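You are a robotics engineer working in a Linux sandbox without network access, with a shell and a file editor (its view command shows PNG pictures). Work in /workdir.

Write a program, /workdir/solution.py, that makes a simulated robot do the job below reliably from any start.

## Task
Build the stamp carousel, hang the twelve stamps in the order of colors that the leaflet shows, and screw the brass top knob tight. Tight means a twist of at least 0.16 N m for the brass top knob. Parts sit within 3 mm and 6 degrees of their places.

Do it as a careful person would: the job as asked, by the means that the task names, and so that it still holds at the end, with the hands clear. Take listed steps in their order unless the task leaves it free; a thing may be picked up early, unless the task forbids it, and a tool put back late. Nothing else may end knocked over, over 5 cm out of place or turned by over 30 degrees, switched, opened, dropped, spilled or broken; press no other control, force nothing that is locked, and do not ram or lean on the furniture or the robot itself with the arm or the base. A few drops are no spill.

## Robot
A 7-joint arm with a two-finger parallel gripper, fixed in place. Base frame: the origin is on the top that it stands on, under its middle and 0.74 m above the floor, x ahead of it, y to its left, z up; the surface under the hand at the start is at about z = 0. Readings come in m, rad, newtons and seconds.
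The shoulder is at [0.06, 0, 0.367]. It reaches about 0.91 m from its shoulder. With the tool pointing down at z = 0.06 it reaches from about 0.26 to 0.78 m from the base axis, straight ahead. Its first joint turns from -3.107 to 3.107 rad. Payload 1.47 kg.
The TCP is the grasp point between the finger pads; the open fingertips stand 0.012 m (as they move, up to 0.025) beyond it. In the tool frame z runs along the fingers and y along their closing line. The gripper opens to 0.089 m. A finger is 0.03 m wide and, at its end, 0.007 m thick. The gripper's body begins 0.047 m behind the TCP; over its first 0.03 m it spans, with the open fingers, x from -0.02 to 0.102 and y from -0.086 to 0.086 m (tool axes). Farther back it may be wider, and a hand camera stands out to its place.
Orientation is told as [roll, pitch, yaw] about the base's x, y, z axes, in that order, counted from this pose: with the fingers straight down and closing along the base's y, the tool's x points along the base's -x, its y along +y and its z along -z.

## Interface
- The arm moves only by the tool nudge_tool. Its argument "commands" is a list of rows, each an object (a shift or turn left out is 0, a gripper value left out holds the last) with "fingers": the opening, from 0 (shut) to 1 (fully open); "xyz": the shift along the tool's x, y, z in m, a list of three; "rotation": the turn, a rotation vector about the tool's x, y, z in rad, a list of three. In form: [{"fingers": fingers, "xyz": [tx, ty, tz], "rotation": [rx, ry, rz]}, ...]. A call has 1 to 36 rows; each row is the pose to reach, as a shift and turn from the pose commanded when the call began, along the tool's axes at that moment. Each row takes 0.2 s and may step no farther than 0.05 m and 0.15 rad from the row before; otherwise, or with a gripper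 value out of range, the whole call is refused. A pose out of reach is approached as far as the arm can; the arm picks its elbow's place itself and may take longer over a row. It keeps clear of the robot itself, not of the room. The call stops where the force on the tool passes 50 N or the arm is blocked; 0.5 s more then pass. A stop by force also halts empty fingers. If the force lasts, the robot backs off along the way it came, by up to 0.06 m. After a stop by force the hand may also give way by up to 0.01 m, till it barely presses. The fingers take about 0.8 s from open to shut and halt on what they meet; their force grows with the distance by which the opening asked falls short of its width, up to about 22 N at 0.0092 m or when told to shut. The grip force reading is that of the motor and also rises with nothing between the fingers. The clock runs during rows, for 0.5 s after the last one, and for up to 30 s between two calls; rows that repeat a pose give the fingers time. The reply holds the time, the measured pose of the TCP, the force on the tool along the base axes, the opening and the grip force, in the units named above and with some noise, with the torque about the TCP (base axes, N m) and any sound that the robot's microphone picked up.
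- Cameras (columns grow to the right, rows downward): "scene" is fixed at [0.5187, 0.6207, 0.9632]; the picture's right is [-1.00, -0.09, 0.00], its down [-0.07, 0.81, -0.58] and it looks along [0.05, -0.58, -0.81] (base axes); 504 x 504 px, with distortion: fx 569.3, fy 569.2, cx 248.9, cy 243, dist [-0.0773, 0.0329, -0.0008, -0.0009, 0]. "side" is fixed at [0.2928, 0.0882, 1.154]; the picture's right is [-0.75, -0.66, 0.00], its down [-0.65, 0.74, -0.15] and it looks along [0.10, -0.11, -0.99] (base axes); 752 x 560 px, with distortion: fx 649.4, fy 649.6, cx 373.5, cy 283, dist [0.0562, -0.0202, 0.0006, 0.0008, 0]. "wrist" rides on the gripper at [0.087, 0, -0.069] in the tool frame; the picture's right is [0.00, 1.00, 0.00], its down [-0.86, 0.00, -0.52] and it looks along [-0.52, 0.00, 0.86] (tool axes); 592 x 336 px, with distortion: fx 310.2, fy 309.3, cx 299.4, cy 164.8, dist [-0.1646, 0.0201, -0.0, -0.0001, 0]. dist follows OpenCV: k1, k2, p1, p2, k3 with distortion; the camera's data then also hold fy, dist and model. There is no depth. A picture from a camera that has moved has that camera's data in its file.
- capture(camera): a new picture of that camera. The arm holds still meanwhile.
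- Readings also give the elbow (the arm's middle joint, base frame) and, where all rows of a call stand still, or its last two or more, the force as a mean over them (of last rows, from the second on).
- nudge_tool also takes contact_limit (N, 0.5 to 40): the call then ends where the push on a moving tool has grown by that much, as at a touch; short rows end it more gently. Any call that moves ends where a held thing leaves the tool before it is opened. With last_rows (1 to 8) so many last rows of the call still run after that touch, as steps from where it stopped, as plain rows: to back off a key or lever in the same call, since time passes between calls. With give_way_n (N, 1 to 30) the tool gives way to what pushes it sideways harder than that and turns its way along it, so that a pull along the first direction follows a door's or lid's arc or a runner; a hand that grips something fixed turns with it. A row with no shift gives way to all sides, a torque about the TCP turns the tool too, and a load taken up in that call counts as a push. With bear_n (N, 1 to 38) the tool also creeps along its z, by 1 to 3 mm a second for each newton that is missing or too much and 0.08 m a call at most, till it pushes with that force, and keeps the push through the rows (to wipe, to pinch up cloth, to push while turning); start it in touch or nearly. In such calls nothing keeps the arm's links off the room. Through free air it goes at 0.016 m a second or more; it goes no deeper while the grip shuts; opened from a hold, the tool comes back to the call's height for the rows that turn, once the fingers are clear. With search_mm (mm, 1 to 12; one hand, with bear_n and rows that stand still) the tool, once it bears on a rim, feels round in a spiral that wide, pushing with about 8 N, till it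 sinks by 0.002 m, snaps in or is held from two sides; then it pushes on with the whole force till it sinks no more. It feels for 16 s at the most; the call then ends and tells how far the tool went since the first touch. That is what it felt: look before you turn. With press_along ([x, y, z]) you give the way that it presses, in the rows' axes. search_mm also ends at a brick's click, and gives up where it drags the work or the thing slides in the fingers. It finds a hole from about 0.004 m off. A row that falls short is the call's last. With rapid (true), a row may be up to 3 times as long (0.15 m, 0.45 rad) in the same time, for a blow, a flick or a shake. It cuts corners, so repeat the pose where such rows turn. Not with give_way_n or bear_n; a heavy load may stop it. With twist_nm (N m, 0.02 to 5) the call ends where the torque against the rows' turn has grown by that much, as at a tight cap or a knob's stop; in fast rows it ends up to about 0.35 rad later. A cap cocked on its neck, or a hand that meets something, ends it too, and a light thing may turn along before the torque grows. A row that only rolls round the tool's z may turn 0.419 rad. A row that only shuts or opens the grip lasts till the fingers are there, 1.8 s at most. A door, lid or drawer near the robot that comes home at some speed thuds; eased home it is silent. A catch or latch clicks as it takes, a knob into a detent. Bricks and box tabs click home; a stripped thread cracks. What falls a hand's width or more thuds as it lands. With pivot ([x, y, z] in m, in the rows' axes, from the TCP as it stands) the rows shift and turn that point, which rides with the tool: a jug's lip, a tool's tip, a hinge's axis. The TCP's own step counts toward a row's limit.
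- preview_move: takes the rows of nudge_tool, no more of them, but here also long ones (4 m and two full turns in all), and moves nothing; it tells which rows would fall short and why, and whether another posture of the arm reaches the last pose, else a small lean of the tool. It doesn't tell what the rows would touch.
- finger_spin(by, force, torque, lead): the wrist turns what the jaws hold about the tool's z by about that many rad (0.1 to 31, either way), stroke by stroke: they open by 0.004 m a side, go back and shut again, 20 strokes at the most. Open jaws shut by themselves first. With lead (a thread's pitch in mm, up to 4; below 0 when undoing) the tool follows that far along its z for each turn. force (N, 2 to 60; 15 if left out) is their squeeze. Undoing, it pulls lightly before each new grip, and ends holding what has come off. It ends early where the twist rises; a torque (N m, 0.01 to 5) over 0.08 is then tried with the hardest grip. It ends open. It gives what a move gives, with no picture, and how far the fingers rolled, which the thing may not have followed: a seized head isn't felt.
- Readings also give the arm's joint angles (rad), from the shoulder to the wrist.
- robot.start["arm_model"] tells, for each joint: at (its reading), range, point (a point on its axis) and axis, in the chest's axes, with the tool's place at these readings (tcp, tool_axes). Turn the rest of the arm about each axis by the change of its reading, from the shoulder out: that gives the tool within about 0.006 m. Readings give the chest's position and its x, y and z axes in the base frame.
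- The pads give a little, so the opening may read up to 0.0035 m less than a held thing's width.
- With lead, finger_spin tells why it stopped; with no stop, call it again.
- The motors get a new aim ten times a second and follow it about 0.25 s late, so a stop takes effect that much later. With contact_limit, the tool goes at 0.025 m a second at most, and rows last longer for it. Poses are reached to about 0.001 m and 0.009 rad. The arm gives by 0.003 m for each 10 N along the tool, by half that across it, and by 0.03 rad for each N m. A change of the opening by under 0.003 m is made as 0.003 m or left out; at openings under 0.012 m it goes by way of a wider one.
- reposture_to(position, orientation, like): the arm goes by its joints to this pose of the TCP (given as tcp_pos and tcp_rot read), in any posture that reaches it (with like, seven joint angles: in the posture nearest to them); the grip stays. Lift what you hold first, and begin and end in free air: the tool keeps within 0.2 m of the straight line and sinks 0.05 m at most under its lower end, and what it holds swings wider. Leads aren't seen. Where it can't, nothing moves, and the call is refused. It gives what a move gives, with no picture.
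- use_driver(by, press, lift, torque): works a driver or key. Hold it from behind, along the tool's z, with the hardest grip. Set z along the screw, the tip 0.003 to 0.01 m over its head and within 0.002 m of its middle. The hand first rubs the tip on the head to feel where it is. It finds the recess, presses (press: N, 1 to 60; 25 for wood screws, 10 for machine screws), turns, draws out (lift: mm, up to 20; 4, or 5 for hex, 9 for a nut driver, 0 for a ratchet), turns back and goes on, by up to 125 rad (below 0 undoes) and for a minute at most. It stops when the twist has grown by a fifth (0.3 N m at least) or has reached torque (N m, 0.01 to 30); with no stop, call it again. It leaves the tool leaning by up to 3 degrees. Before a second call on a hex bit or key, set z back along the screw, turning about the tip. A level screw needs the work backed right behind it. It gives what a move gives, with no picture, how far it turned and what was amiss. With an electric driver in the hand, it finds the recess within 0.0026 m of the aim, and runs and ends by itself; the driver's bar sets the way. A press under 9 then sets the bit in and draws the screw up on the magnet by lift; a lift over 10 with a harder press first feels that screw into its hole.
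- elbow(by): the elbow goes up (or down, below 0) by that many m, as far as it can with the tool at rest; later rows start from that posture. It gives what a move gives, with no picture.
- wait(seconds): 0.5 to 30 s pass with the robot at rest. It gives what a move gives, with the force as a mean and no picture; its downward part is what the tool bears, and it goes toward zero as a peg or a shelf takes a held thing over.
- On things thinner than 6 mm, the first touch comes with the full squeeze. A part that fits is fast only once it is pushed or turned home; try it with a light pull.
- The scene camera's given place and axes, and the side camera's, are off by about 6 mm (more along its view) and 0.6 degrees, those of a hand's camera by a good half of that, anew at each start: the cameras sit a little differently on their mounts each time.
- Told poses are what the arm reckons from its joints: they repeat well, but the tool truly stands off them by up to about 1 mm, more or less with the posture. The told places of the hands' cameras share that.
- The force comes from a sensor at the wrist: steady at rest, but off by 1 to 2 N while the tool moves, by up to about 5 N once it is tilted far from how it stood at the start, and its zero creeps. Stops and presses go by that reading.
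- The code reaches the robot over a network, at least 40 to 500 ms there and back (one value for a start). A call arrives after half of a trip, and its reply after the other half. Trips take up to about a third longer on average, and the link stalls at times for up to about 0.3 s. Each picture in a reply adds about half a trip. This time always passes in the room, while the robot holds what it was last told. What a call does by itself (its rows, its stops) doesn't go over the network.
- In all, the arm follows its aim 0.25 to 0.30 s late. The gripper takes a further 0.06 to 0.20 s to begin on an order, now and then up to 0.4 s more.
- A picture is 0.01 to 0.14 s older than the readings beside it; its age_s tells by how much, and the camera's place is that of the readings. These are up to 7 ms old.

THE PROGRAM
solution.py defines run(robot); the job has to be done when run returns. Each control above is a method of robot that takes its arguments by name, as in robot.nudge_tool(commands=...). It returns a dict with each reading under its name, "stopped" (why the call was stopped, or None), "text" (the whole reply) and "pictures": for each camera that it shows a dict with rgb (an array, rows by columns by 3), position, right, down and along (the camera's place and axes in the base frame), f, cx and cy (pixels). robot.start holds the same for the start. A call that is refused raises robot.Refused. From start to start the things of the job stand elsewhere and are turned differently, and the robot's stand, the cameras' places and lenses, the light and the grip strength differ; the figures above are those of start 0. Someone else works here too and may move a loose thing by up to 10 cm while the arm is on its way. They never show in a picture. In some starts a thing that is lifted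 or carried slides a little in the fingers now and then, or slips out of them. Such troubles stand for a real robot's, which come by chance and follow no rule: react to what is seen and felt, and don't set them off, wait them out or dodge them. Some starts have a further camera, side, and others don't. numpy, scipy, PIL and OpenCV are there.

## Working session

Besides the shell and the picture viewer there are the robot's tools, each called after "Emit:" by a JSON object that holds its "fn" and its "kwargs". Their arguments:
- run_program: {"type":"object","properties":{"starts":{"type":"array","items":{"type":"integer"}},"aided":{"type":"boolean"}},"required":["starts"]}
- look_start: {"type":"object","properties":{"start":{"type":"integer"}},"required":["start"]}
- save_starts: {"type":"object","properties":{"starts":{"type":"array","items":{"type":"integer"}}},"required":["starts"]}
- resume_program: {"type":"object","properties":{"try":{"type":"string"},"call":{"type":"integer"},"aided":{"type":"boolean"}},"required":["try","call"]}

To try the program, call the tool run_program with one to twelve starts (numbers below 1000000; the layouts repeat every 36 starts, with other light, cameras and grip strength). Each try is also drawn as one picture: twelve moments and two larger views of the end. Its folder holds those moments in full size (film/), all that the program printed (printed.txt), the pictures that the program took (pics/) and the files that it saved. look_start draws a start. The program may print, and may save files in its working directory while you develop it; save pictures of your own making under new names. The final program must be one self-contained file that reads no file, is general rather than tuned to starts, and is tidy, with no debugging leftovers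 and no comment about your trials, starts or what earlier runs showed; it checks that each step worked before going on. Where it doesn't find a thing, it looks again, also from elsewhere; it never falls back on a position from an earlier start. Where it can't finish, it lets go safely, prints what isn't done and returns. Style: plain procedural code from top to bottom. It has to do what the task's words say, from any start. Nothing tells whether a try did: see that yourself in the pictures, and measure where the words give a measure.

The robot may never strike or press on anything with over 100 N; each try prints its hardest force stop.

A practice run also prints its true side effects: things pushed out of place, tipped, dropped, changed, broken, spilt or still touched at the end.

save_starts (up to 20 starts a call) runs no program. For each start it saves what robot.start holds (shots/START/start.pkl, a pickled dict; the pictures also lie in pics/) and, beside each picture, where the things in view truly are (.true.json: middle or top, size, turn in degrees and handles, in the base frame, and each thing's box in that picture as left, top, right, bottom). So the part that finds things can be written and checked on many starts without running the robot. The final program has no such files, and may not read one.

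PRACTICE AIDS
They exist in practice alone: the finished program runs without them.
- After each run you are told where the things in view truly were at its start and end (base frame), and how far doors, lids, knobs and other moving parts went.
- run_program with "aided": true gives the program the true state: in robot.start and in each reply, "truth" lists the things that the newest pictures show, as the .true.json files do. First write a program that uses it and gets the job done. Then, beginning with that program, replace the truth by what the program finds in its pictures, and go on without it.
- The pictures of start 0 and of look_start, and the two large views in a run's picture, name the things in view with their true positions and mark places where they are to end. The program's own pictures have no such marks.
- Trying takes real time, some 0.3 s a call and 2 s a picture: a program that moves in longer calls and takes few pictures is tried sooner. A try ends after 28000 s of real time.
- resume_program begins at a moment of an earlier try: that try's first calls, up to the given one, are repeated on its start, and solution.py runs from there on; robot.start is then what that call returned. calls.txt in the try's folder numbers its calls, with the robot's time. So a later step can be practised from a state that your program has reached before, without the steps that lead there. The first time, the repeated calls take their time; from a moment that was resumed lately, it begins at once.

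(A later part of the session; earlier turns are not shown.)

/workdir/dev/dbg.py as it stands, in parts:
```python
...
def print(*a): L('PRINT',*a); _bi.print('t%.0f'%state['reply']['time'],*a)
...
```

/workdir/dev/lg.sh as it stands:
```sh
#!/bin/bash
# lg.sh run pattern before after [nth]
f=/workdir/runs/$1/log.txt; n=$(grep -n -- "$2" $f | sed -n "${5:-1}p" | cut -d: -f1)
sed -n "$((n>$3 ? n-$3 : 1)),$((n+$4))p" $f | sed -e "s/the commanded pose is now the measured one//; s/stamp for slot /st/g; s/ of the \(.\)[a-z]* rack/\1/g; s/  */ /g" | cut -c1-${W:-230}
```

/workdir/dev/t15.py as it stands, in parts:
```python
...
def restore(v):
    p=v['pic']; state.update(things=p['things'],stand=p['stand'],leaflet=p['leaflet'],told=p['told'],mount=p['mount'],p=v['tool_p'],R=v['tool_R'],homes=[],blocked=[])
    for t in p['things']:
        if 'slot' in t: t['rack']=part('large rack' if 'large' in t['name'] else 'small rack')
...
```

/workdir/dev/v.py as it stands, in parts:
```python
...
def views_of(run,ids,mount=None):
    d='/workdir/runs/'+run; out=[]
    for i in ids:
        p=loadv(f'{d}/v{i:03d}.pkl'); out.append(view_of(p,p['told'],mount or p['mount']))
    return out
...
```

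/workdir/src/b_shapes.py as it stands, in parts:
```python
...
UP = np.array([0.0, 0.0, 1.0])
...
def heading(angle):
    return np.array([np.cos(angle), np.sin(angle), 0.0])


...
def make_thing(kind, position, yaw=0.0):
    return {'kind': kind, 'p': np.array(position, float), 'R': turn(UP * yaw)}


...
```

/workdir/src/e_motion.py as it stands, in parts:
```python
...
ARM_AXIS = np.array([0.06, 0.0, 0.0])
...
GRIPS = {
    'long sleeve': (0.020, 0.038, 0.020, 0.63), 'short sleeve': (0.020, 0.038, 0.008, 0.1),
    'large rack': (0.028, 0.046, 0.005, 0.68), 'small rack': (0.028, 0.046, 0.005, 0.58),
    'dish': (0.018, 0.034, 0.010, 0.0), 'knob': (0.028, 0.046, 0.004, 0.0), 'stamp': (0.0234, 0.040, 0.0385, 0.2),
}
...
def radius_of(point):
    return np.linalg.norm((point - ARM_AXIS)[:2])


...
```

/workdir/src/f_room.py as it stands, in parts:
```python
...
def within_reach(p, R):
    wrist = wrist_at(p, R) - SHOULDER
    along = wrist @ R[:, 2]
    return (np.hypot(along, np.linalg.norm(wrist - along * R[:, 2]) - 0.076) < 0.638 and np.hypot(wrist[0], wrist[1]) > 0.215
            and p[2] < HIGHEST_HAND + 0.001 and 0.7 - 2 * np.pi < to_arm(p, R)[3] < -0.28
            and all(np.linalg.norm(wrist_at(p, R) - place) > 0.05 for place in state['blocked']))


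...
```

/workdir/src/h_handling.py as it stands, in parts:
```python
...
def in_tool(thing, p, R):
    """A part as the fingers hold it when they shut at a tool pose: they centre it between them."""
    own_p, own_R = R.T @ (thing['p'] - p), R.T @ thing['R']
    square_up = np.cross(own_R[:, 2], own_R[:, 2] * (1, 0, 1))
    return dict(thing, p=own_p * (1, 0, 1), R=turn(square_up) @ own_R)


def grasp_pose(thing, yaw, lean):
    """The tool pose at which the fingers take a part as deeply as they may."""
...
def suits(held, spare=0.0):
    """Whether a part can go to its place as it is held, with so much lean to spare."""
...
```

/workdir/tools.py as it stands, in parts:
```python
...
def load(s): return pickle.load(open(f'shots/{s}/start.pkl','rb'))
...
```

Emit:
{"fn": "run_program", "kwargs": {"starts": [28,29,30,31,32,33,35,45,50,55,62,1], "aided": true}}

```text
start 28: the program ran to its end; ended at 1091 s after 446 calls; force stops 0; side effects: none; picture: runs/017_start28/film.png
truly, at the start (base frame, m): carousel stand middle [0.503, 0.03, 0.115], turned -120.0 degrees; long sleeve middle [0.274, -0.062, 0.029], turned -135.0 degrees; large stamp rack middle [0.759, 0.256, 0.014], turned -133.0 degrees; red stamp middle [0.267, -0.243, 0.032], turned -135.0 degrees; orange stamp middle [0.355, -0.243, 0.032], turned -135.0 degrees; yellow stamp middle [0.311, -0.112, 0.032], turned -135.0 degrees; green stamp middle [0.399, -0.112, 0.032], turned -135.0 degrees; teal stamp middle [0.223, -0.199, 0.032], turned -135.0 degrees; blue stamp middle [0.443, -0.156, 0.032], turned -135.0 degrees; purple stamp middle [0.311, -0.199, 0.032], turned -135.0 degrees; pink stamp middle [0.311, -0.287, 0.032], turned -135.0 degrees; long sleeve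 middle [0.217, -0.118, 0.029], turned -135.0 degrees; small stamp rack middle [0.572, 0.233, 0.014], turned -133.0 degrees; black stamp middle [0.399, -0.199, 0.032], turned -135.0 degrees; white stamp middle [0.267, -0.156, 0.032], turned -135.0 degrees; brown stamp middle [0.355, -0.156, 0.032], turned -135.0 degrees
truly, at the end (base frame, m): carousel stand middle [0.503, 0.03, 0.115], turned -120.0 degrees; long sleeve middle [0.503, 0.03, 0.047], turned -179.0 degrees; large stamp rack middle [0.503, 0.03, 0.082], turned 170.0 degrees; red stamp middle [0.554, 0.065, 0.067], turned -137.0 degrees; orange stamp middle [0.515, 0.09, 0.066], turned -123.0 degrees; yellow stamp middle [0.469, 0.08, 0.066], turned -97.0 degrees; green stamp middle [0.442, 0.04, 0.067], turned -56.0 degrees; teal stamp middle [0.453, -0.007, 0.068], turned 80.0 degrees; blue stamp middle [0.493, -0.032, 0.069], turned 62.0 degrees; purple stamp middle [0.539, -0.022, 0.069], turned -17.0 degrees; pink stamp middle [0.564, 0.018, 0.068], turned 100.0 degrees; long sleeve middle [0.503, 0.03, 0.117], turned -101.0 degrees; small stamp rack middle [0.503, 0.03, 0.152], turned -56.0 degrees; black stamp middle [0.537, 0.053, 0.137], turned -147.0 degrees; white stamp middle [0.481, 0.063, 0.137], turned -59.0 degrees; brown stamp middle [0.471, 0.008, 0.138], turned 20.0 degrees
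t285 DROP stamp for slot 7 of the large rack [ 0.312 -0.197  0.044]
t288 Trying again: the stamp for slot 7 of the large rack slipped out of the fingers.
t671 DROP stamp for slot 4 of the small rack [ 0.355 -0.066  0.043]
t674 Trying again: the stamp for slot 4 of the small rack slipped out of the fingers.
t1091 Done.

start 29: the program ran to its end; ended at 1252 s after 495 calls; force stops 0; side effects: none; picture: runs/017_start29/film.png
truly, at the start (base frame, m): carousel stand middle [0.454, 0.085, 0.115], turned -153.0 degrees; long sleeve middle [0.238, -0.026, 0.029], turned -135.0 degrees; large stamp rack middle [0.735, 0.264, 0.014], turned -143.0 degrees; red stamp middle [0.232, -0.208, 0.032], turned -135.0 degrees; orange stamp middle [0.32, -0.208, 0.032], turned -135.0 degrees; yellow stamp middle [0.276, -0.076, 0.032], turned -135.0 degrees; green stamp middle [0.363, -0.076, 0.032], turned -135.0 degrees; teal stamp middle [0.188, -0.164, 0.032], turned -135.0 degrees; blue stamp middle [0.407, -0.12, 0.032], turned -135.0 degrees; purple stamp middle [0.276, -0.164, 0.032], turned -135.0 degrees; pink stamp middle [0.276, -0.252, 0.032], turned -135.0 degrees; long sleeve middle [0.182, -0.083, 0.029], turned -135.0 degrees; small stamp rack middle [0.547, 0.277, 0.014], turned -143.0 degrees; black stamp middle [0.363, -0.164, 0.032], turned -135.0 degrees; white stamp middle [0.232, -0.12, 0.032], turned -135.0 degrees; brown stamp middle [0.32, -0.12, 0.032], turned -135.0 degrees
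truly, at the end (base frame, m): carousel stand middle [0.454, 0.084, 0.115], turned -153.0 degrees; long sleeve middle [0.454, 0.084, 0.047], turned -154.0 degrees; large stamp rack middle [0.454, 0.084, 0.082], turned -173.0 degrees; red stamp middle [0.515, 0.092, 0.067], turned -161.0 degrees; orange stamp middle [0.491, 0.132, 0.066], turned -19.0 degrees; yellow stamp middle [0.446, 0.145, 0.066], turned -101.0 degrees; green stamp middle [0.406, 0.122, 0.067], turned -20.0 degrees; teal stamp middle [0.394, 0.075, 0.069], turned 54.0 degrees; blue stamp middle [0.418, 0.035, 0.069], turned 7.0 degrees; purple stamp middle [0.463, 0.022, 0.069], turned 52.0 degrees; pink stamp middle [0.504, 0.046, 0.068], turned 143.0 degrees; long sleeve middle [0.454, 0.084, 0.117], turned -3.0 degrees; small stamp rack middle [0.454, 0.085, 0.152], turned -82.0 degrees; black stamp middle [0.494, 0.09, 0.137], turned -137.0 degrees; white stamp middle [0.449, 0.124, 0.137], turned -78.0 degrees; brown stamp middle [0.416, 0.078, 0.138], turned 23.0 degrees
t372 DROP stamp for slot 2 of the large rack [ 0.321 -0.208  0.06 ]
t375 Trying again: the stamp for slot 2 of the large rack slipped out of the fingers.
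t405 DROP stamp for slot 3 of the small rack [ 0.321 -0.121  0.061]
t408 Trying again: the stamp for slot 3 of the small rack slipped out of the fingers.
t571 DROP stamp for slot 4 of the large rack [ 0.364 -0.077  0.027]
t574 Trying again: the stamp for slot 4 of the large rack slipped out of the fingers.
t1252 Done.

start 30: the program ran to its end; ended at 917 s after 415 calls; force stops 0; side effects: none; picture: runs/017_start30/film.png
truly, at the start (base frame, m): carousel stand middle [0.397, -0.361, 0.115], turned 168.0 degrees; long sleeve middle [0.2, -0.237, 0.029], turned -180.0 degrees; large stamp rack middle [0.75, -0.393, 0.014], turned 161.0 degrees; red stamp middle [0.067, -0.361, 0.032], turned -180.0 degrees; orange stamp middle [0.129, -0.423, 0.032], turned -180.0 degrees; yellow stamp middle [0.191, -0.299, 0.032], turned -180.0 degrees; green stamp middle [0.253, -0.361, 0.032], turned -180.0 degrees; teal stamp middle [0.067, -0.299, 0.032], turned -180.0 degrees; blue stamp middle [0.253, -0.423, 0.032], turned -180.0 degrees; purple stamp middle [0.129, -0.361, 0.032], turned -180.0 degrees; pink stamp middle [0.067, -0.423, 0.032], turned -180.0 degrees; long sleeve middle [0.12, -0.237, 0.029], turned -180.0 degrees; small stamp rack middle [0.656, -0.23, 0.014], turned 161.0 degrees; black stamp middle [0.191, -0.423, 0.032], turned -180.0 degrees; white stamp middle [0.129, -0.299, 0.032], turned -180.0 degrees; brown stamp middle [0.191, -0.361, 0.032], turned -180.0 degrees
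truly, at the end (base frame, m): carousel stand middle [0.397, -0.361, 0.115], turned 168.0 degrees; long sleeve middle [0.397, -0.361, 0.047], turned -165.0 degrees; large stamp rack middle [0.397, -0.362, 0.082], turned 121.0 degrees; red stamp middle [0.45, -0.331, 0.066], turned -144.0 degrees; orange stamp middle [0.413, -0.302, 0.066], turned -115.0 degrees; yellow stamp middle [0.365, -0.309, 0.068], turned -104.0 degrees; green stamp middle [0.337, -0.347, 0.069], turned -56.0 degrees; teal stamp middle [0.345, -0.394, 0.069], turned 34.0 degrees; blue stamp middle [0.383, -0.423, 0.069], turned 82.0 degrees; purple stamp middle [0.429, -0.415, 0.068], turned 114.0 degrees; pink stamp middle [0.458, -0.376, 0.067], turned -148.0 degrees; long sleeve middle [0.397, -0.361, 0.117], turned -149.0 degrees; small stamp rack middle [0.398, -0.362, 0.152], turned -148.0 degrees; black stamp middle [0.432, -0.341, 0.137], turned 173.0 degrees; white stamp middle [0.376, -0.328, 0.138], turned -69.0 degrees; brown stamp middle [0.364, -0.384, 0.139], turned -42.0 degrees
t116 DROP long sleeve [ 0.43  -0.324  0.233]
t117 ['heard: thud, thud']
t118 Trying again: the long sleeve slipped out of the fingers.
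t607 Trying again: the small rack slipped out of the fingers.
t812 DROP short sleeve [ 0.781 -0.249  0.018]
t814 Trying again: the short sleeve slipped out of the fingers.
t912 Trying again: there is no room to take the knob.
t912 Trying again: there is no room to take the knob.
t912 Trying again: there is no room to take the knob.
t912 Trying again: there is no room to take the knob.
t912 Trying again: there is no room to take the knob.
t912 Not done: there is no room to take the knob. The knob isn't tight; not in place: knob.

start 31: the program ran to its end; ended at 1054 s after 430 calls; force stops 0; side effects: none; picture: runs/017_start31/film.png
truly, at the start (base frame, m): carousel stand middle [0.554, 0.043, 0.115], turned -130.0 degrees; long sleeve middle [0.309, -0.026, 0.029], turned -135.0 degrees; large stamp rack middle [0.792, 0.255, 0.014], turned -144.0 degrees; red stamp middle [0.303, -0.208, 0.032], turned -135.0 degrees; orange stamp middle [0.39, -0.208, 0.032], turned -135.0 degrees; yellow stamp middle [0.346, -0.076, 0.032], turned -135.0 degrees; green stamp middle [0.434, -0.076, 0.032], turned -135.0 degrees; teal stamp middle [0.259, -0.164, 0.032], turned -135.0 degrees; blue stamp middle [0.478, -0.12, 0.032], turned -135.0 degrees; purple stamp middle [0.346, -0.164, 0.032], turned -135.0 degrees; pink stamp middle [0.346, -0.252, 0.032], turned -135.0 degrees; long sleeve middle [0.252, -0.083, 0.029], turned -135.0 degrees; small stamp rack middle [0.605, 0.27, 0.014], turned -144.0 degrees; black stamp middle [0.434, -0.164, 0.032], turned -135.0 degrees; white stamp middle [0.303, -0.12, 0.032], turned -135.0 degrees; brown stamp middle [0.39, -0.12, 0.032], turned -135.0 degrees
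truly, at the end (base frame, m): carousel stand middle [0.554, 0.043, 0.115], turned -130.0 degrees; long sleeve middle [0.554, 0.043, 0.047], turned -160.0 degrees; large stamp rack middle [0.554, 0.043, 0.082], turned 178.0 degrees; red stamp middle [0.6, 0.085, 0.067], turned -136.0 degrees; orange stamp middle [0.558, 0.105, 0.066], turned -100.0 degrees; yellow stamp middle [0.513, 0.089, 0.066], turned -90.0 degrees; green stamp middle [0.494, 0.045, 0.067], turned -45.0 degrees; teal stamp middle [0.51, 0.0, 0.069], turned 43.0 degrees; blue stamp middle [0.553, -0.018, 0.069], turned 48.0 degrees; purple stamp middle [0.598, -0.002, 0.069], turned 88.0 degrees; pink stamp middle [0.616, 0.041, 0.068], turned -179.0 degrees; long sleeve middle [0.554, 0.043, 0.117], turned -132.0 degrees; small stamp rack middle [0.554, 0.043, 0.152], turned -137.0 degrees; black stamp middle [0.585, 0.071, 0.137], turned -148.0 degrees; white stamp middle [0.527, 0.071, 0.137], turned -58.0 degrees; brown stamp middle [0.525, 0.015, 0.138], turned -25.0 degrees
t264 DROP stamp for slot 6 of the large rack [ 0.478 -0.121  0.06 ]
t267 Trying again: the stamp for slot 6 of the large rack slipped out of the fingers.
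t730 DROP stamp for slot 1 of the small rack [ 0.435 -0.165  0.018]
t733 Trying again: the stamp for slot 1 of the small rack slipped out of the fingers.
t1054 Done.

start 32: the program ran to its end; ended at 2044 s after 759 calls; force stops 0; side effects: none; picture: runs/017_start32/film.png
truly, at the start (base frame, m): carousel stand middle [0.453, -0.042, 0.115], turned -139.0 degrees; long sleeve middle [0.238, -0.097, 0.029], turned -135.0 degrees; large stamp rack middle [0.711, 0.231, 0.014], turned -111.0 degrees; red stamp middle [0.232, -0.279, 0.032], turned -135.0 degrees; orange stamp middle [0.32, -0.279, 0.032], turned -135.0 degrees; yellow stamp middle [0.276, -0.147, 0.032], turned -135.0 degrees; green stamp middle [0.363, -0.147, 0.032], turned -135.0 degrees; teal stamp middle [0.188, -0.235, 0.032], turned -135.0 degrees; blue stamp middle [0.407, -0.191, 0.032], turned -135.0 degrees; purple stamp middle [0.276, -0.235, 0.032], turned -135.0 degrees; pink stamp middle [0.276, -0.322, 0.032], turned -135.0 degrees; long sleeve middle [0.182, -0.153, 0.029], turned -135.0 degrees; small stamp rack middle [0.547, 0.14, 0.014], turned -111.0 degrees; black stamp middle [0.363, -0.235, 0.032], turned -135.0 degrees; white stamp middle [0.232, -0.191, 0.032], turned -135.0 degrees; brown stamp middle [0.32, -0.191, 0.032], turned -135.0 degrees
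truly, at the end (base frame, m): carousel stand middle [0.452, -0.041, 0.115], turned -139.0 degrees; long sleeve middle [0.452, -0.041, 0.047], turned -172.0 degrees; large stamp rack middle [0.452, -0.041, 0.082], turned -105.0 degrees; red stamp middle [0.505, -0.01, 0.067], turned -133.0 degrees; orange stamp middle [0.467, 0.018, 0.066], turned -107.0 degrees; yellow stamp middle [0.42, 0.013, 0.066], turned -24.0 degrees; green stamp middle [0.392, -0.027, 0.067], turned -57.0 degrees; teal stamp middle [0.399, -0.074, 0.069], turned 77.0 degrees; blue stamp middle [0.437, -0.102, 0.069], turned 70.0 degrees; purple stamp middle [0.484, -0.095, 0.069], turned 118.0 degrees; pink stamp middle [0.512, -0.057, 0.068], turned 118.0 degrees; long sleeve middle [0.452, -0.041, 0.117], turned -23.0 degrees; small stamp rack middle [0.452, -0.041, 0.152], turned -150.0 degrees; black stamp middle [0.487, -0.021, 0.137], turned -146.0 degrees; white stamp middle [0.433, -0.008, 0.137], turned -43.0 degrees; brown stamp middle [0.418, -0.063, 0.138], turned -43.0 degrees
t124 DROP long sleeve [ 0.239 -0.097  0.018]
t410 DROP stamp for slot 8 of the large rack [ 0.275 -0.321  0.061]
t414 Trying again: the stamp for slot 8 of the large rack slipped out of the fingers.
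t698 Trying again: the stamp for slot 8 of the large rack can't be found.
t997 Trying again: the stamp for slot 8 of the large rack can't be found.
t1254 Trying again: the stamp for slot 8 of the large rack can't be found.
t1402 DROP stamp for slot 3 of the large rack [ 0.276 -0.147  0.043]
t1406 Trying again: the stamp for slot 3 of the large rack slipped out of the fingers.
t1573 DROP stamp for slot 2 of the small rack [ 0.231 -0.19   0.043]
t1576 Trying again: the stamp for slot 2 of the small rack slipped out of the fingers.
t2043 Done.

start 33: the program ran to its end; ended at 2165 s after 931 calls; force stops 0; side effects: none; picture: runs/017_start33/film.png
truly, at the start (base frame, m): carousel stand middle [0.532, 0.026, 0.115], turned -132.0 degrees; long sleeve middle [0.309, -0.026, 0.029], turned -135.0 degrees; large stamp rack middle [0.823, 0.274, 0.014], turned -127.0 degrees; red stamp middle [0.303, -0.208, 0.032], turned -135.0 degrees; orange stamp middle [0.39, -0.208, 0.032], turned -135.0 degrees; yellow stamp middle [0.346, -0.076, 0.032], turned -135.0 degrees; green stamp middle [0.434, -0.076, 0.032], turned -135.0 degrees; teal stamp middle [0.259, -0.164, 0.032], turned -135.0 degrees; blue stamp middle [0.478, -0.12, 0.032], turned -135.0 degrees; purple stamp middle [0.346, -0.164, 0.032], turned -135.0 degrees; pink stamp middle [0.346, -0.252, 0.032], turned -135.0 degrees; long sleeve middle [0.252, -0.083, 0.029], turned -135.0 degrees; small stamp rack middle [0.639, 0.234, 0.014], turned -127.0 degrees; black stamp middle [0.434, -0.164, 0.032], turned -135.0 degrees; white stamp middle [0.303, -0.12, 0.032], turned -135.0 degrees; brown stamp middle [0.39, -0.12, 0.032], turned -135.0 degrees
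truly, at the end (base frame, m): carousel stand middle [0.533, 0.026, 0.115], turned -130.0 degrees; long sleeve middle [0.533, 0.026, 0.047], turned -165.0 degrees; large stamp rack middle [0.533, 0.026, 0.082], turned 176.0 degrees; red stamp middle [0.578, 0.067, 0.067], turned -139.0 degrees; orange stamp middle [0.537, 0.088, 0.066], turned -102.0 degrees; yellow stamp middle [0.493, 0.074, 0.066], turned -92.0 degrees; green stamp middle [0.472, 0.031, 0.068], turned -135.0 degrees; teal stamp middle [0.487, -0.014, 0.069], turned -11.0 degrees; blue stamp middle [0.53, -0.035, 0.069], turned 41.0 degrees; purple stamp middle [0.575, -0.02, 0.069], turned 86.0 degrees; pink stamp middle [0.595, 0.023, 0.068], turned 162.0 degrees; long sleeve middle [0.533, 0.026, 0.117], turned -21.0 degrees; small stamp rack middle [0.533, 0.026, 0.152], turned -137.0 degrees; black stamp middle [0.563, 0.054, 0.137], turned 179.0 degrees; white stamp middle [0.505, 0.054, 0.137], turned -61.0 degrees; brown stamp middle [0.504, -0.002, 0.138], turned -25.0 degrees
t233 DROP stamp for slot 4 of the large rack [ 0.436 -0.076  0.061]
t236 Trying again: the stamp for slot 4 of the large rack slipped out of the fingers.
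t443 Trying again: the stamp for slot 4 of the large rack can't be found.
t647 DROP stamp for slot 5 of the large rack [0.454 0.058 0.171]
t648 ['heard: thud']
t650 Trying again: the stamp for slot 5 of the large rack slipped out of the fingers.
t830 ['heard: thud']
t830 Trying again: the stamp for slot 6 of the large rack slipped out of the fingers.
t993 DROP stamp for slot 8 of the large rack [0.465 0.089 0.175]
t994 ['heard: thud']
t996 Trying again: the stamp for slot 8 of the large rack slipped out of the fingers.
t1197 DROP long sleeve [ 0.253 -0.082  0.08 ]
t1199 Trying again: the long sleeve slipped out of the fingers.
t1330 DROP stamp for slot 2 of the small rack [ 0.304 -0.119  0.027]
t1333 Trying again: the stamp for slot 2 of the small rack slipped out of the fingers.
t1599 Trying again: the dish didn't go down to its seat.
t1611 Trying again: the dish slipped out of the fingers.
t1773 Trying again: the dish can't be found.
t1906 Trying again: the dish can't be found.
t2164 Done.

start 35: the program ran to its end; ended at 1822 s after 780 calls; force stops 0; side effects: none; picture: runs/017_start35/film.png
truly, at the start (base frame, m): carousel stand middle [0.429, 0.0, 0.115], turned -128.0 degrees; long sleeve middle [0.203, -0.062, 0.029], turned -135.0 degrees; large stamp rack middle [0.666, 0.24, 0.014], turned -133.0 degrees; red stamp middle [0.197, -0.243, 0.032], turned -135.0 degrees; orange stamp middle [0.284, -0.243, 0.032], turned -135.0 degrees; yellow stamp middle [0.24, -0.112, 0.032], turned -135.0 degrees; green stamp middle [0.328, -0.112, 0.032], turned -135.0 degrees; teal stamp middle [0.153, -0.199, 0.032], turned -135.0 degrees; blue stamp middle [0.372, -0.156, 0.032], turned -135.0 degrees; purple stamp middle [0.24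, -0.199, 0.032], turned -135.0 degrees; pink stamp middle [0.24, -0.287, 0.032], turned -135.0 degrees; long sleeve middle [0.146, -0.118, 0.029], turned -135.0 degrees; small stamp rack middle [0.479, 0.217, 0.014], turned -133.0 degrees; black stamp middle [0.328, -0.199, 0.032], turned -135.0 degrees; white stamp middle [0.197, -0.156, 0.032], turned -135.0 degrees; brown stamp middle [0.284, -0.156, 0.032], turned -135.0 degrees
truly, at the end (base frame, m): carousel stand middle [0.429, 0.0, 0.115], turned -128.0 degrees; long sleeve middle [0.429, 0.0, 0.047], turned -110.0 degrees; large stamp rack middle [0.43, 0.0, 0.082], turned 81.0 degrees; red stamp middle [0.197, -0.243, 0.032], turned -135.0 degrees; orange stamp middle [0.284, -0.243, 0.032], turned -135.0 degrees; yellow stamp middle [0.24, -0.112, 0.032], turned -135.0 degrees; green stamp middle [0.479, 0.037, 0.067], turned -156.0 degrees; teal stamp middle [0.439, 0.063, 0.066], turned -5.0 degrees; blue stamp middle [0.129, 0.069, 0.014], turned -91.0 degrees; purple stamp middle [0.24, -0.199, 0.032], turned -135.0 degrees; pink stamp middle [0.24, -0.287, 0.032], turned -135.0 degrees; long sleeve middle [0.146, -0.118, 0.029], turned -135.0 degrees; small stamp rack middle [0.479, 0.217, 0.014], turned -133.0 degrees; black stamp middle [0.328, -0.199, 0.032], turned -135.0 degrees; white stamp middle [0.197, -0.156, 0.032], turned -135.0 degrees; brown stamp middle [0.284, -0.156, 0.032], turned -135.0 degrees
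t318 DROP stamp for slot 6 of the large rack [0.368 0.084 0.175]
t319 ['heard: thud']
t321 Trying again: the stamp for slot 6 of the large rack slipped out of the fingers.
t646 Trying again: the stamp for slot 6 of the large rack can't be found.
t970 Trying again: the stamp for slot 6 of the large rack can't be found.
t1243 Trying again: the stamp for slot 6 of the large rack can't be found.
t1516 Trying again: the stamp for slot 6 of the large rack can't be found.
t1813 Not done: the stamp for slot 6 of the large rack can't be found. The knob isn't tight; not in place: dish, knob, long sleeve, short sleeve, small rack, stamp.

start 45: the program ran to its end; ended at 1950 s after 788 calls; force stops 0; side effects: none; picture: runs/017_start45/film.png
truly, at the start (base frame, m): carousel stand middle [0.445, 0.028, 0.115], turned -144.0 degrees; long sleeve middle [0.203, -0.062, 0.029], turned -135.0 degrees; large stamp rack middle [0.694, 0.269, 0.014], turned -126.0 degrees; red stamp middle [0.197, -0.243, 0.032], turned -135.0 degrees; orange stamp middle [0.284, -0.243, 0.032], turned -135.0 degrees; yellow stamp middle [0.24, -0.112, 0.032], turned -135.0 degrees; green stamp middle [0.328, -0.112, 0.032], turned -135.0 degrees; teal stamp middle [0.153, -0.199, 0.032], turned -135.0 degrees; blue stamp middle [0.372, -0.156, 0.032], turned -135.0 degrees; purple stamp middle [0.24, -0.199, 0.032], turned -135.0 degrees; pink stamp middle [0.24, -0.287, 0.032], turned -135.0 degrees; long sleeve middle [0.146, -0.118, 0.029], turned -135.0 degrees; small stamp rack middle [0.512, 0.224, 0.014], turned -126.0 degrees; black stamp middle [0.328, -0.199, 0.032], turned -135.0 degrees; white stamp middle [0.197, -0.156, 0.032], turned -135.0 degrees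; brown stamp middle [0.284, -0.156, 0.032], turned -135.0 degrees
truly, at the end (base frame, m): carousel stand middle [0.446, 0.028, 0.115], turned -143.0 degrees; large stamp rack middle [0.446, 0.029, 0.082], turned -143.0 degrees; red stamp middle [0.508, 0.021, 0.067], turned -155.0 degrees; orange stamp middle [0.495, 0.067, 0.066], turned -73.0 degrees; yellow stamp middle [0.454, 0.09, 0.066], turned -100.0 degrees; green stamp middle [0.408, 0.078, 0.067], turned -155.0 degrees; teal stamp middle [0.383, 0.037, 0.068], turned 79.0 degrees; blue stamp middle [0.396, -0.008, 0.069], turned -8.0 degrees; purple stamp middle [0.438, -0.032, 0.069], turned 79.0 degrees; pink stamp middle [0.483, -0.02, 0.069], turned 178.0 degrees; long sleeve middle [0.446, 0.028, 0.117], turned -27.0 degrees; small stamp rack middle [0.446, 0.028, 0.152], turned -97.0 degrees; black stamp middle [0.485, 0.024, 0.138], turned 168.0 degrees; white stamp middle [0.451, 0.067, 0.137], turned -65.0 degrees; brown stamp middle [0.406, 0.032, 0.138], turned 57.0 degrees; grey stamp middle [0.442, -0.012, 0.139], turned 62.0 degrees
t116 DROP long sleeve [ 0.202 -0.061  0.027]
t118 Trying again: the long sleeve slipped out of the fingers.
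t454 DROP stamp for slot 2 of the large rack [ 0.282 -0.243  0.044]
t456 Trying again: the stamp for slot 2 of the large rack slipped out of the fingers.
t502 Trying again: the arm can't get to where it has to be.
t511 Trying again: the arm can't get to where it has to be.
t632 DROP stamp for slot 4 of the large rack [ 0.347 -0.076  0.099]
t634 Trying again: the stamp for slot 4 of the large rack slipped out of the fingers.
t881 Trying again: the stamp for slot 4 of the large rack can't be found.
t1186 Trying again: the stamp for slot 4 of the large rack can't be found.
t1584 DROP stamp for slot 2 of the small rack [ 0.199 -0.157  0.018]
t1586 Trying again: the stamp for slot 2 of the small rack slipped out of the fingers.
t1714 DROP dish [0.628 0.121 0.059]
t1716 Trying again: the dish slipped out of the fingers.
t1949 Done.

start 50: the program ran to its end; ended at 1147 s after 457 calls; force stops 0; side effects: none; picture: runs/017_start50/film.png
truly, at the start (base frame, m): carousel stand middle [0.447, 0.067, 0.115], turned -123.0 degrees; long sleeve middle [0.238, -0.026, 0.029], turned -135.0 degrees; large stamp rack middle [0.72, 0.257, 0.014], turned -156.0 degrees; red stamp middle [0.232, -0.208, 0.032], turned -135.0 degrees; orange stamp middle [0.32, -0.208, 0.032], turned -135.0 degrees; yellow stamp middle [0.276, -0.076, 0.032], turned -135.0 degrees; green stamp middle [0.363, -0.076, 0.032], turned -135.0 degrees; teal stamp middle [0.188, -0.164, 0.032], turned -135.0 degrees; blue stamp middle [0.407, -0.12, 0.032], turned -135.0 degrees; purple stamp middle [0.276, -0.164, 0.032], turned -135.0 degrees; pink stamp middle [0.276, -0.252, 0.032], turned -135.0 degrees; long sleeve middle [0.182, -0.083, 0.029], turned -135.0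 degrees; small stamp rack middle [0.54, 0.312, 0.014], turned -156.0 degrees; black stamp middle [0.363, -0.164, 0.032], turned -135.0 degrees; white stamp middle [0.232, -0.12, 0.032], turned -135.0 degrees; brown stamp middle [0.32, -0.12, 0.032], turned -135.0 degrees
truly, at the end (base frame, m): carousel stand middle [0.447, 0.067, 0.115], turned -123.0 degrees; long sleeve middle [0.447, 0.067, 0.047], turned -149.0 degrees; large stamp rack middle [0.447, 0.067, 0.082], turned -136.0 degrees; red stamp middle [0.508, 0.065, 0.068], turned -169.0 degrees; orange stamp middle [0.492, 0.109, 0.067], turned -144.0 degrees; yellow stamp middle [0.449, 0.128, 0.066], turned -95.0 degrees; green stamp middle [0.404, 0.11, 0.066], turned 91.0 degrees; teal stamp middle [0.386, 0.067, 0.068], turned 45.0 degrees; blue stamp middle [0.403, 0.023, 0.069], turned -1.0 degrees; purple stamp middle [0.447, 0.004, 0.069], turned 43.0 degrees; pink stamp middle [0.491, 0.022, 0.069], turned 139.0 degrees; long sleeve middle [0.447, 0.067, 0.117], turned -10.0 degrees; small stamp rack middle [0.447, 0.067, 0.152], turned -90.0 degrees; black stamp middle [0.488, 0.067, 0.138], turned 167.0 degrees; white stamp middle [0.447, 0.107, 0.137], turned -163.0 degrees; brown stamp middle [0.407, 0.067, 0.138], turned -71.0 degrees
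t414 Trying again: the stamp for slot 4 of the large rack slipped out of the fingers.
t618 DROP small rack [0.54  0.311 0.017]
t620 Trying again: the small rack slipped out of the fingers.
t786 DROP stamp for slot 2 of the small rack [ 0.231 -0.122  0.061]
t789 Trying again: the stamp for slot 2 of the small rack slipped out of the fingers.
t1147 Done.

start 55: the program ran to its end; ended at 1098 s after 455 calls; force stops 0; side effects: none; picture: runs/017_start55/film.png
truly, at the start (base frame, m): carousel stand middle [0.423, -0.349, 0.115], turned 173.0 degrees; long sleeve middle [0.2, -0.237, 0.029], turned -180.0 degrees; large stamp rack middle [0.79, -0.384, 0.014], turned -166.0 degrees; red stamp middle [0.067, -0.361, 0.032], turned -180.0 degrees; orange stamp middle [0.129, -0.423, 0.032], turned -180.0 degrees; yellow stamp middle [0.191, -0.299, 0.032], turned -180.0 degrees; green stamp middle [0.253, -0.361, 0.032], turned -180.0 degrees; teal stamp middle [0.067, -0.299, 0.032], turned -180.0 degrees; blue stamp middle [0.253, -0.423, 0.032], turned -180.0 degrees; purple stamp middle [0.129, -0.361, 0.032], turned -180.0 degrees; pink stamp middle [0.067, -0.423, 0.032], turned -180.0 degrees; long sleeve middle [0.12, -0.237, 0.029], turned -180.0 degrees; small stamp rack middle [0.622, -0.299, 0.014], turned -166.0 degrees; black stamp middle [0.191, -0.423, 0.032], turned -180.0 degrees; white stamp middle [0.129, -0.299, 0.032], turned -180.0 degrees; brown stamp middle [0.191, -0.361, 0.032], turned -180.0 degrees
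truly, at the end (base frame, m): carousel stand middle [0.423, -0.349, 0.115], turned 173.0 degrees; long sleeve middle [0.423, -0.348, 0.047], turned 142.0 degrees; large stamp rack middle [0.423, -0.349, 0.082], turned 174.0 degrees; red stamp middle [0.471, -0.309, 0.066], turned -138.0 degrees; orange stamp middle [0.429, -0.286, 0.066], turned -101.0 degrees; yellow stamp middle [0.384, -0.301, 0.068], turned -96.0 degrees; green stamp middle [0.361, -0.343, 0.069], turned -46.0 degrees; teal stamp middle [0.375, -0.388, 0.069], turned 83.0 degrees; blue stamp middle [0.417, -0.411, 0.069], turned 64.0 degrees; purple stamp middle [0.462, -0.397, 0.068], turned 86.0 degrees; pink stamp middle [0.485, -0.355, 0.066], turned -112.0 degrees; long sleeve middle [0.423, -0.349, 0.117], turned -157.0 degrees; small stamp rack middle [0.423, -0.349, 0.152], turned -139.0 degrees; black stamp middle [0.452, -0.324, 0.137], turned -156.0 degrees; white stamp middle [0.396, -0.32, 0.138], turned -63.0 degrees; brown stamp middle [0.394, -0.376, 0.139], turned -34.0 degrees
t165 DROP large rack [ 0.787 -0.383  0.018]
t168 Trying again: the large rack slipped out of the fingers.
t394 DROP stamp for slot 8 of the large rack [ 0.256 -0.384  0.128]
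t396 ['heard: thud']
t397 Trying again: the stamp for slot 8 of the large rack slipped out of the fingers.
t657 DROP stamp for slot 2 of the small rack [ 0.127 -0.298  0.018]
t659 Trying again: the stamp for slot 2 of the small rack slipped out of the fingers.
t1098 Done.

start 62: the program ran to its end; ended at 998 s after 390 calls; force stops 0; side effects: none; picture: runs/017_start62/film.png
truly, at the start (base frame, m): carousel stand middle [0.44, 0.053, 0.115], turned -125.0 degrees; long sleeve middle [0.238, -0.026, 0.029], turned -135.0 degrees; large stamp rack middle [0.728, 0.309, 0.014], turned -118.0 degrees; red stamp middle [0.232, -0.208, 0.032], turned -135.0 degrees; orange stamp middle [0.32, -0.208, 0.032], turned -135.0 degrees; yellow stamp middle [0.276, -0.076, 0.032], turned -135.0 degrees; green stamp middle [0.363, -0.076, 0.032], turned -135.0 degrees; teal stamp middle [0.188, -0.164, 0.032], turned -135.0 degrees; blue stamp middle [0.407, -0.12, 0.032], turned -135.0 degrees; purple stamp middle [0.276, -0.164, 0.032], turned -135.0 degrees; pink stamp middle [0.276, -0.252, 0.032], turned -135.0 degrees; long sleeve middle [0.182, -0.083, 0.029], turned -135.0 degrees; small stamp rack middle [0.553, 0.239, 0.014], turned -118.0 degrees; black stamp middle [0.363, -0.164, 0.032], turned -135.0 degrees; white stamp middle [0.232, -0.12, 0.032], turned -135.0 degrees; brown stamp middle [0.32, -0.12, 0.032], turned -135.0 degrees
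truly, at the end (base frame, m): carousel stand middle [0.44, 0.053, 0.115], turned -125.0 degrees; long sleeve middle [0.44, 0.053, 0.047], turned -154.0 degrees; large stamp rack middle [0.44, 0.053, 0.082], turned -134.0 degrees; red stamp middle [0.501, 0.055, 0.068], turned -169.0 degrees; orange stamp middle [0.483, 0.097, 0.066], turned -137.0 degrees; yellow stamp middle [0.439, 0.115, 0.066], turned -91.0 degrees; green stamp middle [0.395, 0.096, 0.066], turned -90.0 degrees; teal stamp middle [0.378, 0.051, 0.068], turned 46.0 degrees; blue stamp middle [0.397, 0.008, 0.069], turned 0.0 degrees; purple stamp middle [0.441, -0.009, 0.069], turned 44.0 degrees; pink stamp middle [0.484, 0.011, 0.069], turned 134.0 degrees; long sleeve middle [0.44, 0.053, 0.117], turned -17.0 degrees; small stamp rack middle [0.44, 0.053, 0.152], turned -87.0 degrees; black stamp middle [0.479, 0.055, 0.138], turned 168.0 degrees; white stamp middle [0.438, 0.092, 0.137], turned -88.0 degrees; brown stamp middle [0.4, 0.05, 0.138], turned 79.0 degrees
t726 DROP short sleeve [0.421 0.156 0.213]
t727 ['heard: thud']
t728 Trying again: the short sleeve slipped out of the fingers.
t998 Done.

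start 1: the program ran to its end; ended at 1075 s after 438 calls; force stops 0; side effects: none; picture: runs/017_start1/film.png
truly, at the start (base frame, m): carousel stand middle [0.446, -0.353, 0.115], turned -177.0 degrees; long sleeve middle [0.2, -0.234, 0.029], turned -180.0 degrees; large stamp rack middle [0.769, -0.363, 0.014], turned 175.0 degrees; red stamp middle [0.068, -0.359, 0.032], turned -180.0 degrees; orange stamp middle [0.13, -0.421, 0.032], turned -180.0 degrees; yellow stamp middle [0.191, -0.296, 0.032], turned -180.0 degrees; green stamp middle [0.254, -0.358, 0.032], turned -180.0 degrees; teal stamp middle [0.067, -0.297, 0.032], turned -180.0 degrees; blue stamp middle [0.254, -0.42, 0.032], turned -180.0 degrees; purple stamp middle [0.13, -0.359, 0.032], turned -180.0 degrees; pink stamp middle [0.068, -0.421, 0.032], turned -180.0 degrees; long sleeve middle [0.12, -0.235, 0.029], turned -180.0 degrees; small stamp rack middle [0.639, -0.228, 0.014], turned 175.0 degrees; black stamp middle [0.192, -0.42, 0.032], turned -180.0 degrees; white stamp middle [0.129, -0.297, 0.032], turned -180.0 degrees; brown stamp middle [0.192, -0.358, 0.032], turned -180.0 degrees
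truly, at the end (base frame, m): carousel stand middle [0.446, -0.353, 0.115], turned -177.0 degrees; long sleeve middle [0.446, -0.353, 0.047], turned 142.0 degrees; large stamp rack middle [0.447, -0.353, 0.082], turned 131.0 degrees; red stamp middle [0.493, -0.312, 0.066], turned -137.0 degrees; orange stamp middle [0.45, -0.29, 0.067], turned -101.0 degrees; yellow stamp middle [0.406, -0.307, 0.068], turned -94.0 degrees; green stamp middle [0.384, -0.349, 0.069], turned -49.0 degrees; teal stamp middle [0.4, -0.394, 0.069], turned 35.0 degrees; blue stamp middle [0.443, -0.415, 0.069], turned 149.0 degrees; purple stamp middle [0.488, -0.399, 0.068], turned 85.0 degrees; pink stamp middle [0.509, -0.357, 0.067], turned -135.0 degrees; long sleeve middle [0.446, -0.353, 0.117], turned -149.0 degrees; small stamp rack middle [0.447, -0.353, 0.152], turned -138.0 degrees; black stamp middle [0.475, -0.327, 0.137], turned -154.0 degrees; white stamp middle [0.42, -0.325, 0.138], turned -58.0 degrees; brown stamp middle [0.417, -0.381, 0.139], turned 123.0 degrees
t350 DROP stamp for slot 7 of the large rack [ 0.129 -0.358  0.017]
t353 Trying again: the stamp for slot 7 of the large rack slipped out of the fingers.
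t412 DROP stamp for slot 8 of the large rack [ 0.068 -0.421  0.06 ]
t414 Trying again: the stamp for slot 8 of the large rack slipped out of the fingers.
t647 Trying again: the stamp for slot 3 of the small rack slipped out of the fingers.
t1075 Done.
```

```bash
cd /workdir; W=200 dev/lg.sh 017_start30 "screw_on" 3 22; grep -n "knob" runs/017_start30/log.txt | head -3 | cut -c1-1500; ls runs/017_start30 | head -8
```

```text
>> measure_rod
<< measure_rod on seat seen: 0.3844 [0.0008 0.0004 0. ] rod seen: 0.5894 0.9490 [-0.0006 0.0002 0. ] [ 0.3983 -0.3614 0. ]
< is_on_its_seat True
> screw_on knob@[ 0.8466 -0.2728 0.004 ]
>> thread knob@[ 0.8466 -0.2728 0.004 ]
>>> fetch knob@[ 0.8466 -0.2728 0.004 ]
>>>> pick knob@[ 0.8466 -0.2728 0.004 ]
>>>>> plan_grasp knob@[ 0.8466 -0.2728 0.004 ]
<<<< pick False
>>>> part_in_the_way knob@[ 0.8466 -0.2728 0.004 ]
PRINT Trying again: there is no room to take the knob.
> screw_on knob@[ 0.8466 -0.2728 0.004 ]
>> thread knob@[ 0.8466 -0.2728 0.004 ]
>>> fetch knob@[ 0.8466 -0.2728 0.004 ]
>>>> pick knob@[ 0.8466 -0.2728 0.004 ]
>>>>> plan_grasp knob@[ 0.8466 -0.2728 0.004 ]
<<<< pick False
>>>> part_in_the_way knob@[ 0.8466 -0.2728 0.004 ]
PRINT Trying again: there is no room to take the knob.
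> screw_on knob@[ 0.8466 -0.2728 0.004 ]
>> thread knob@[ 0.8466 -0.2728 0.004 ]
>>> fetch knob@[ 0.8466 -0.2728 0.004 ]
>>>> pick knob@[ 0.8466 -0.2728 0.004 ]
>>>>> plan_grasp knob@[ 0.8466 -0.2728 0.004 ]
<<<< pick False
>>>> part_in_the_way knob@[ 0.8466 -0.2728 0.004 ]
26:large rack@[ 0.7518 -0.3932  0.004 ] m0.86 small rack@[ 0.6573 -0.2305  0.004 ] m0.91 dish@[ 0.5905 -0.3736  0.004 ] m0.48 stamp@[ 0.2542 -0.361   0.004 ] m0.84 stamp@[ 0.1923 -0.423   0.004 ] m0.85 stamp@[ 0.2542 -0.4229  0.004 ] m0.77 stamp@[ 0.1303 -0.3611  0.004 ] m0.74 stamp@[ 0.1922 -0.361   0.004 ] m0.78 stamp@[ 0.1304 -0.423   0.004 ] m0.78 stamp@[ 0.0689 -0.3611  0.004 ] m0.72 stamp@[ 0.1923 -0.2989  0.004 ] m0.75 stamp@[ 0.0688 -0.2992  0.004 ] m0.75 stamp@[ 0.1304 -0.299   0.004 ] m0.72 stamp@[ 0.2542 -0.2991  0.004 ] m0.73 stamp@[ 0.0684 -0.4231  0.004 ] m0.70 long sleeve@[ 0.2013 -0.237   0.004 ] m0.81 long sleeve@[ 0.1214 -0.237   0.004 ] m0.80 knob@[ 0.8466 -0.2728  0.004 ] m0.89 short sleeve@[ 0.7805 -0.2496  0.004 ] m0.91 stand@[ 0.3982 -0.3614  0.    ] m0.88 leaflet@[ 0.1033 -0.4878  0.    ] m0.84
34:large rack@[ 0.7518 -0.3932  0.004 ] m0.86 small rack@[ 0.6573 -0.2305  0.004 ] m0.91 dish@[ 0.5905 -0.3736  0.004 ] m0.48 stamp for slot 4 of the large rack@[ 0.2542 -0.361   0.004 ] m0.84 stamp for slot 1 of the small rack@[ 0.1923 -0.423   0.004 ] m0.85 stamp for slot 6 of the large rack@[ 0.2542 -0.4229  0.004 ] m0.77 stamp for slot 7 of the large rack@[ 0.1303 -0.3611  0.004 ] m0.74 stamp for slot 3 of the small rack@[ 0.1922 -0.361   0.004 ] m0.78 stamp for slot 2 of the large rack@[ 0.1304 -0.423   0.004 ] m0.78 stamp for slot 1 of the large rack@[ 0.0689 -0.3611  0.004 ] m0.72 stamp for slot 3 of the large rack@[ 0.1923 -0.2989  0.004 ] m0.75 stamp for slot 5 of the large rack@[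 0.0688 -0.2992  0.004 ] m0.75 stamp for slot 2 of the small rack@[ 0.1304 -0.299   0.004 ] m0.72 stamp for slot 4 of the small rack@[ 0.2542 -0.2991  0.004 ] m0.73 stamp for slot 8 of the large rack@[ 0.0684 -0.4231  0.004 ] m0.70 long sleeve@[ 0.2013 -0.237   0.004 ] m0.81 long sleeve@[ 0.1214 -0.237   0.004 ] m0.80 knob@[ 0.8466 -0.2728  0.004 ] m0.89 short sleeve@[ 0.7805 -0.2496  0.004 ] m0.91 stand@[ 0.3982 -0.3614  0.    ] m0.88 leaflet@[ 0.1033 -0.4878  0.    ] m0.84
792:> screw_on knob@[ 0.8466 -0.2728  0.004 ]
calls.txt
film
film.png
log.txt
pics
printed.txt
solution.py
v001.pkl
```

View /workdir/runs/017_start30/film.png

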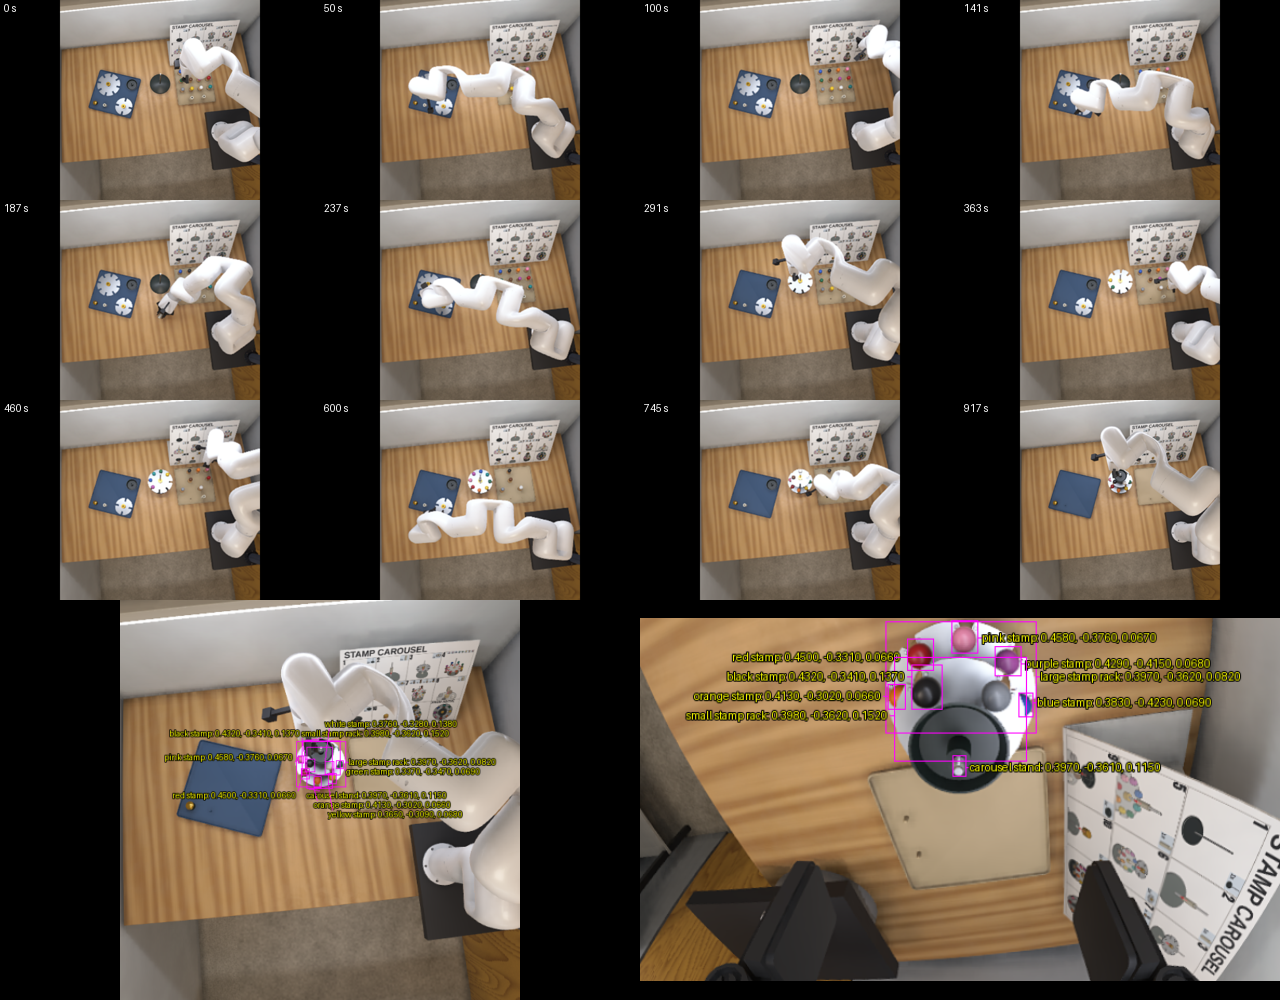

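```bash
cd /workdir/dev && cat > t35.py <<'EOF'
from t15 import *
v=views_of('017_start30',(sorted(int(f[-7:-4]) for f in glob.glob('runs/017_start30/v*.pkl'))[-1],))[0]; restore(v)
for kind in GRIPS:
    out=[]
    for lean in (0,0.3,0.5,0.65,0.8,0.9,0.95):
        best=0
        for r in np.arange(0.6,1.0,0.005):
            t=make_thing(kind,ARM_AXIS+r*heading(0)+0.004*UP)
            for yaw,l in ((-0.3,lean),(-np.pi,-lean)):
                p,R=grasp_pose(t,yaw,l)
                if all(within_reach(p-b*R[:,2],R) for b in (0,0.035,0.075)): best=r
        t=make_thing(kind,[0.5,0,0.004]); t['seat']={'knob':.2235,'dish':.188,'short sleeve':.162,'long sleeve':.022,'large rack':.072,'small rack':.142}.get(kind,0)
        out.append('%.2f:%.3f %d%d'%(lean,best,suits(in_tool(t,*grasp_pose(t,0,lean))),suits(in_tool(t,*grasp_pose(t,0,-lean)))))
    print(kind,out)
import json
far={}
for f in glob.glob('shots/*/pics/*.true.json')+glob.glob('shots/*/*.true.json'):
    T=json.load(open(f)); T=T if isinstance(T,list) else T.get('things',T)
    for t in T:
        c=t.get('centre') or t.get('middle')
        if c: far.setdefault(t['name'],[]).append(radius_of(np.array(c)))
print({k:(round(min(x),2),round(max(x),2),len(x)) for k,x in far.items()})
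EOF
python t35.py
```

```text
long sleeve ['0.00:0.710 00', '0.30:0.780 00', '0.50:0.820 00', '0.65:0.840 10', '0.80:0.850 10', '0.90:0.855 11', '0.95:0.855 00']
short sleeve ['0.00:0.705 11', '0.30:0.775 11', '0.50:0.810 11', '0.65:0.830 11', '0.80:0.840 11', '0.90:0.845 11', '0.95:0.845 00']
large rack ['0.00:0.705 00', '0.30:0.775 00', '0.50:0.810 00', '0.65:0.830 10', '0.80:0.840 10', '0.90:0.845 10', '0.95:0.845 00']
small rack ['0.00:0.705 00', '0.30:0.775 00', '0.50:0.810 11', '0.65:0.830 11', '0.80:0.840 11', '0.90:0.845 11', '0.95:0.845 00']
dish ['0.00:0.705 11', '0.30:0.775 11', '0.50:0.810 11', '0.65:0.830 11', '0.80:0.840 11', '0.90:0.845 11', '0.95:0.845 00']
knob ['0.00:0.705 11', '0.30:0.775 11', '0.50:0.810 11', '0.65:0.830 11', '0.80:0.840 11', '0.90:0.840 11', '0.95:0.840 00']
stamp ['0.00:0.710 11', '0.30:0.780 10', '0.50:0.815 10', '0.65:0.835 00', '0.80:0.850 00', '0.90:0.855 00', '0.95:0.855 00']
{'carousel stand': (np.float64(0.34), np.float64(0.52), 117), 'long sleeve': (np.float64(0.15), np.float64(0.28), 234), 'large stamp rack': (np.float64(0.65), np.float64(0.82), 117), 'red stamp': (np.float64(0.27), np.float64(0.37), 117), 'orange stamp': (np.float64(0.33), np.float64(0.43), 117), 'yellow stamp': (np.float64(0.21), np.float64(0.33), 117), 'green stamp': (np.float64(0.29), np.float64(0.41), 117), 'teal stamp': (np.float64(0.21), np.float64(0.31), 117), 'blue stamp': (np.float64(0.35), np.float64(0.46), 117), 'purple stamp': (np.float64(0.27), np.float64(0.37), 117), 'pink stamp': (np.float64(0.33), np.float64(0.43), 117), 'small stamp rack': (np.float64(0.47), np.float64(0.64), 117), 'black stamp': (np.float64(0.33), np.float64(0.44), 117), 'white stamp': (np.float64(0.21), np.float64(0.31), 117), 'brown stamp': (np.float64(0.27), np.float64(0.38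), 117)}
```

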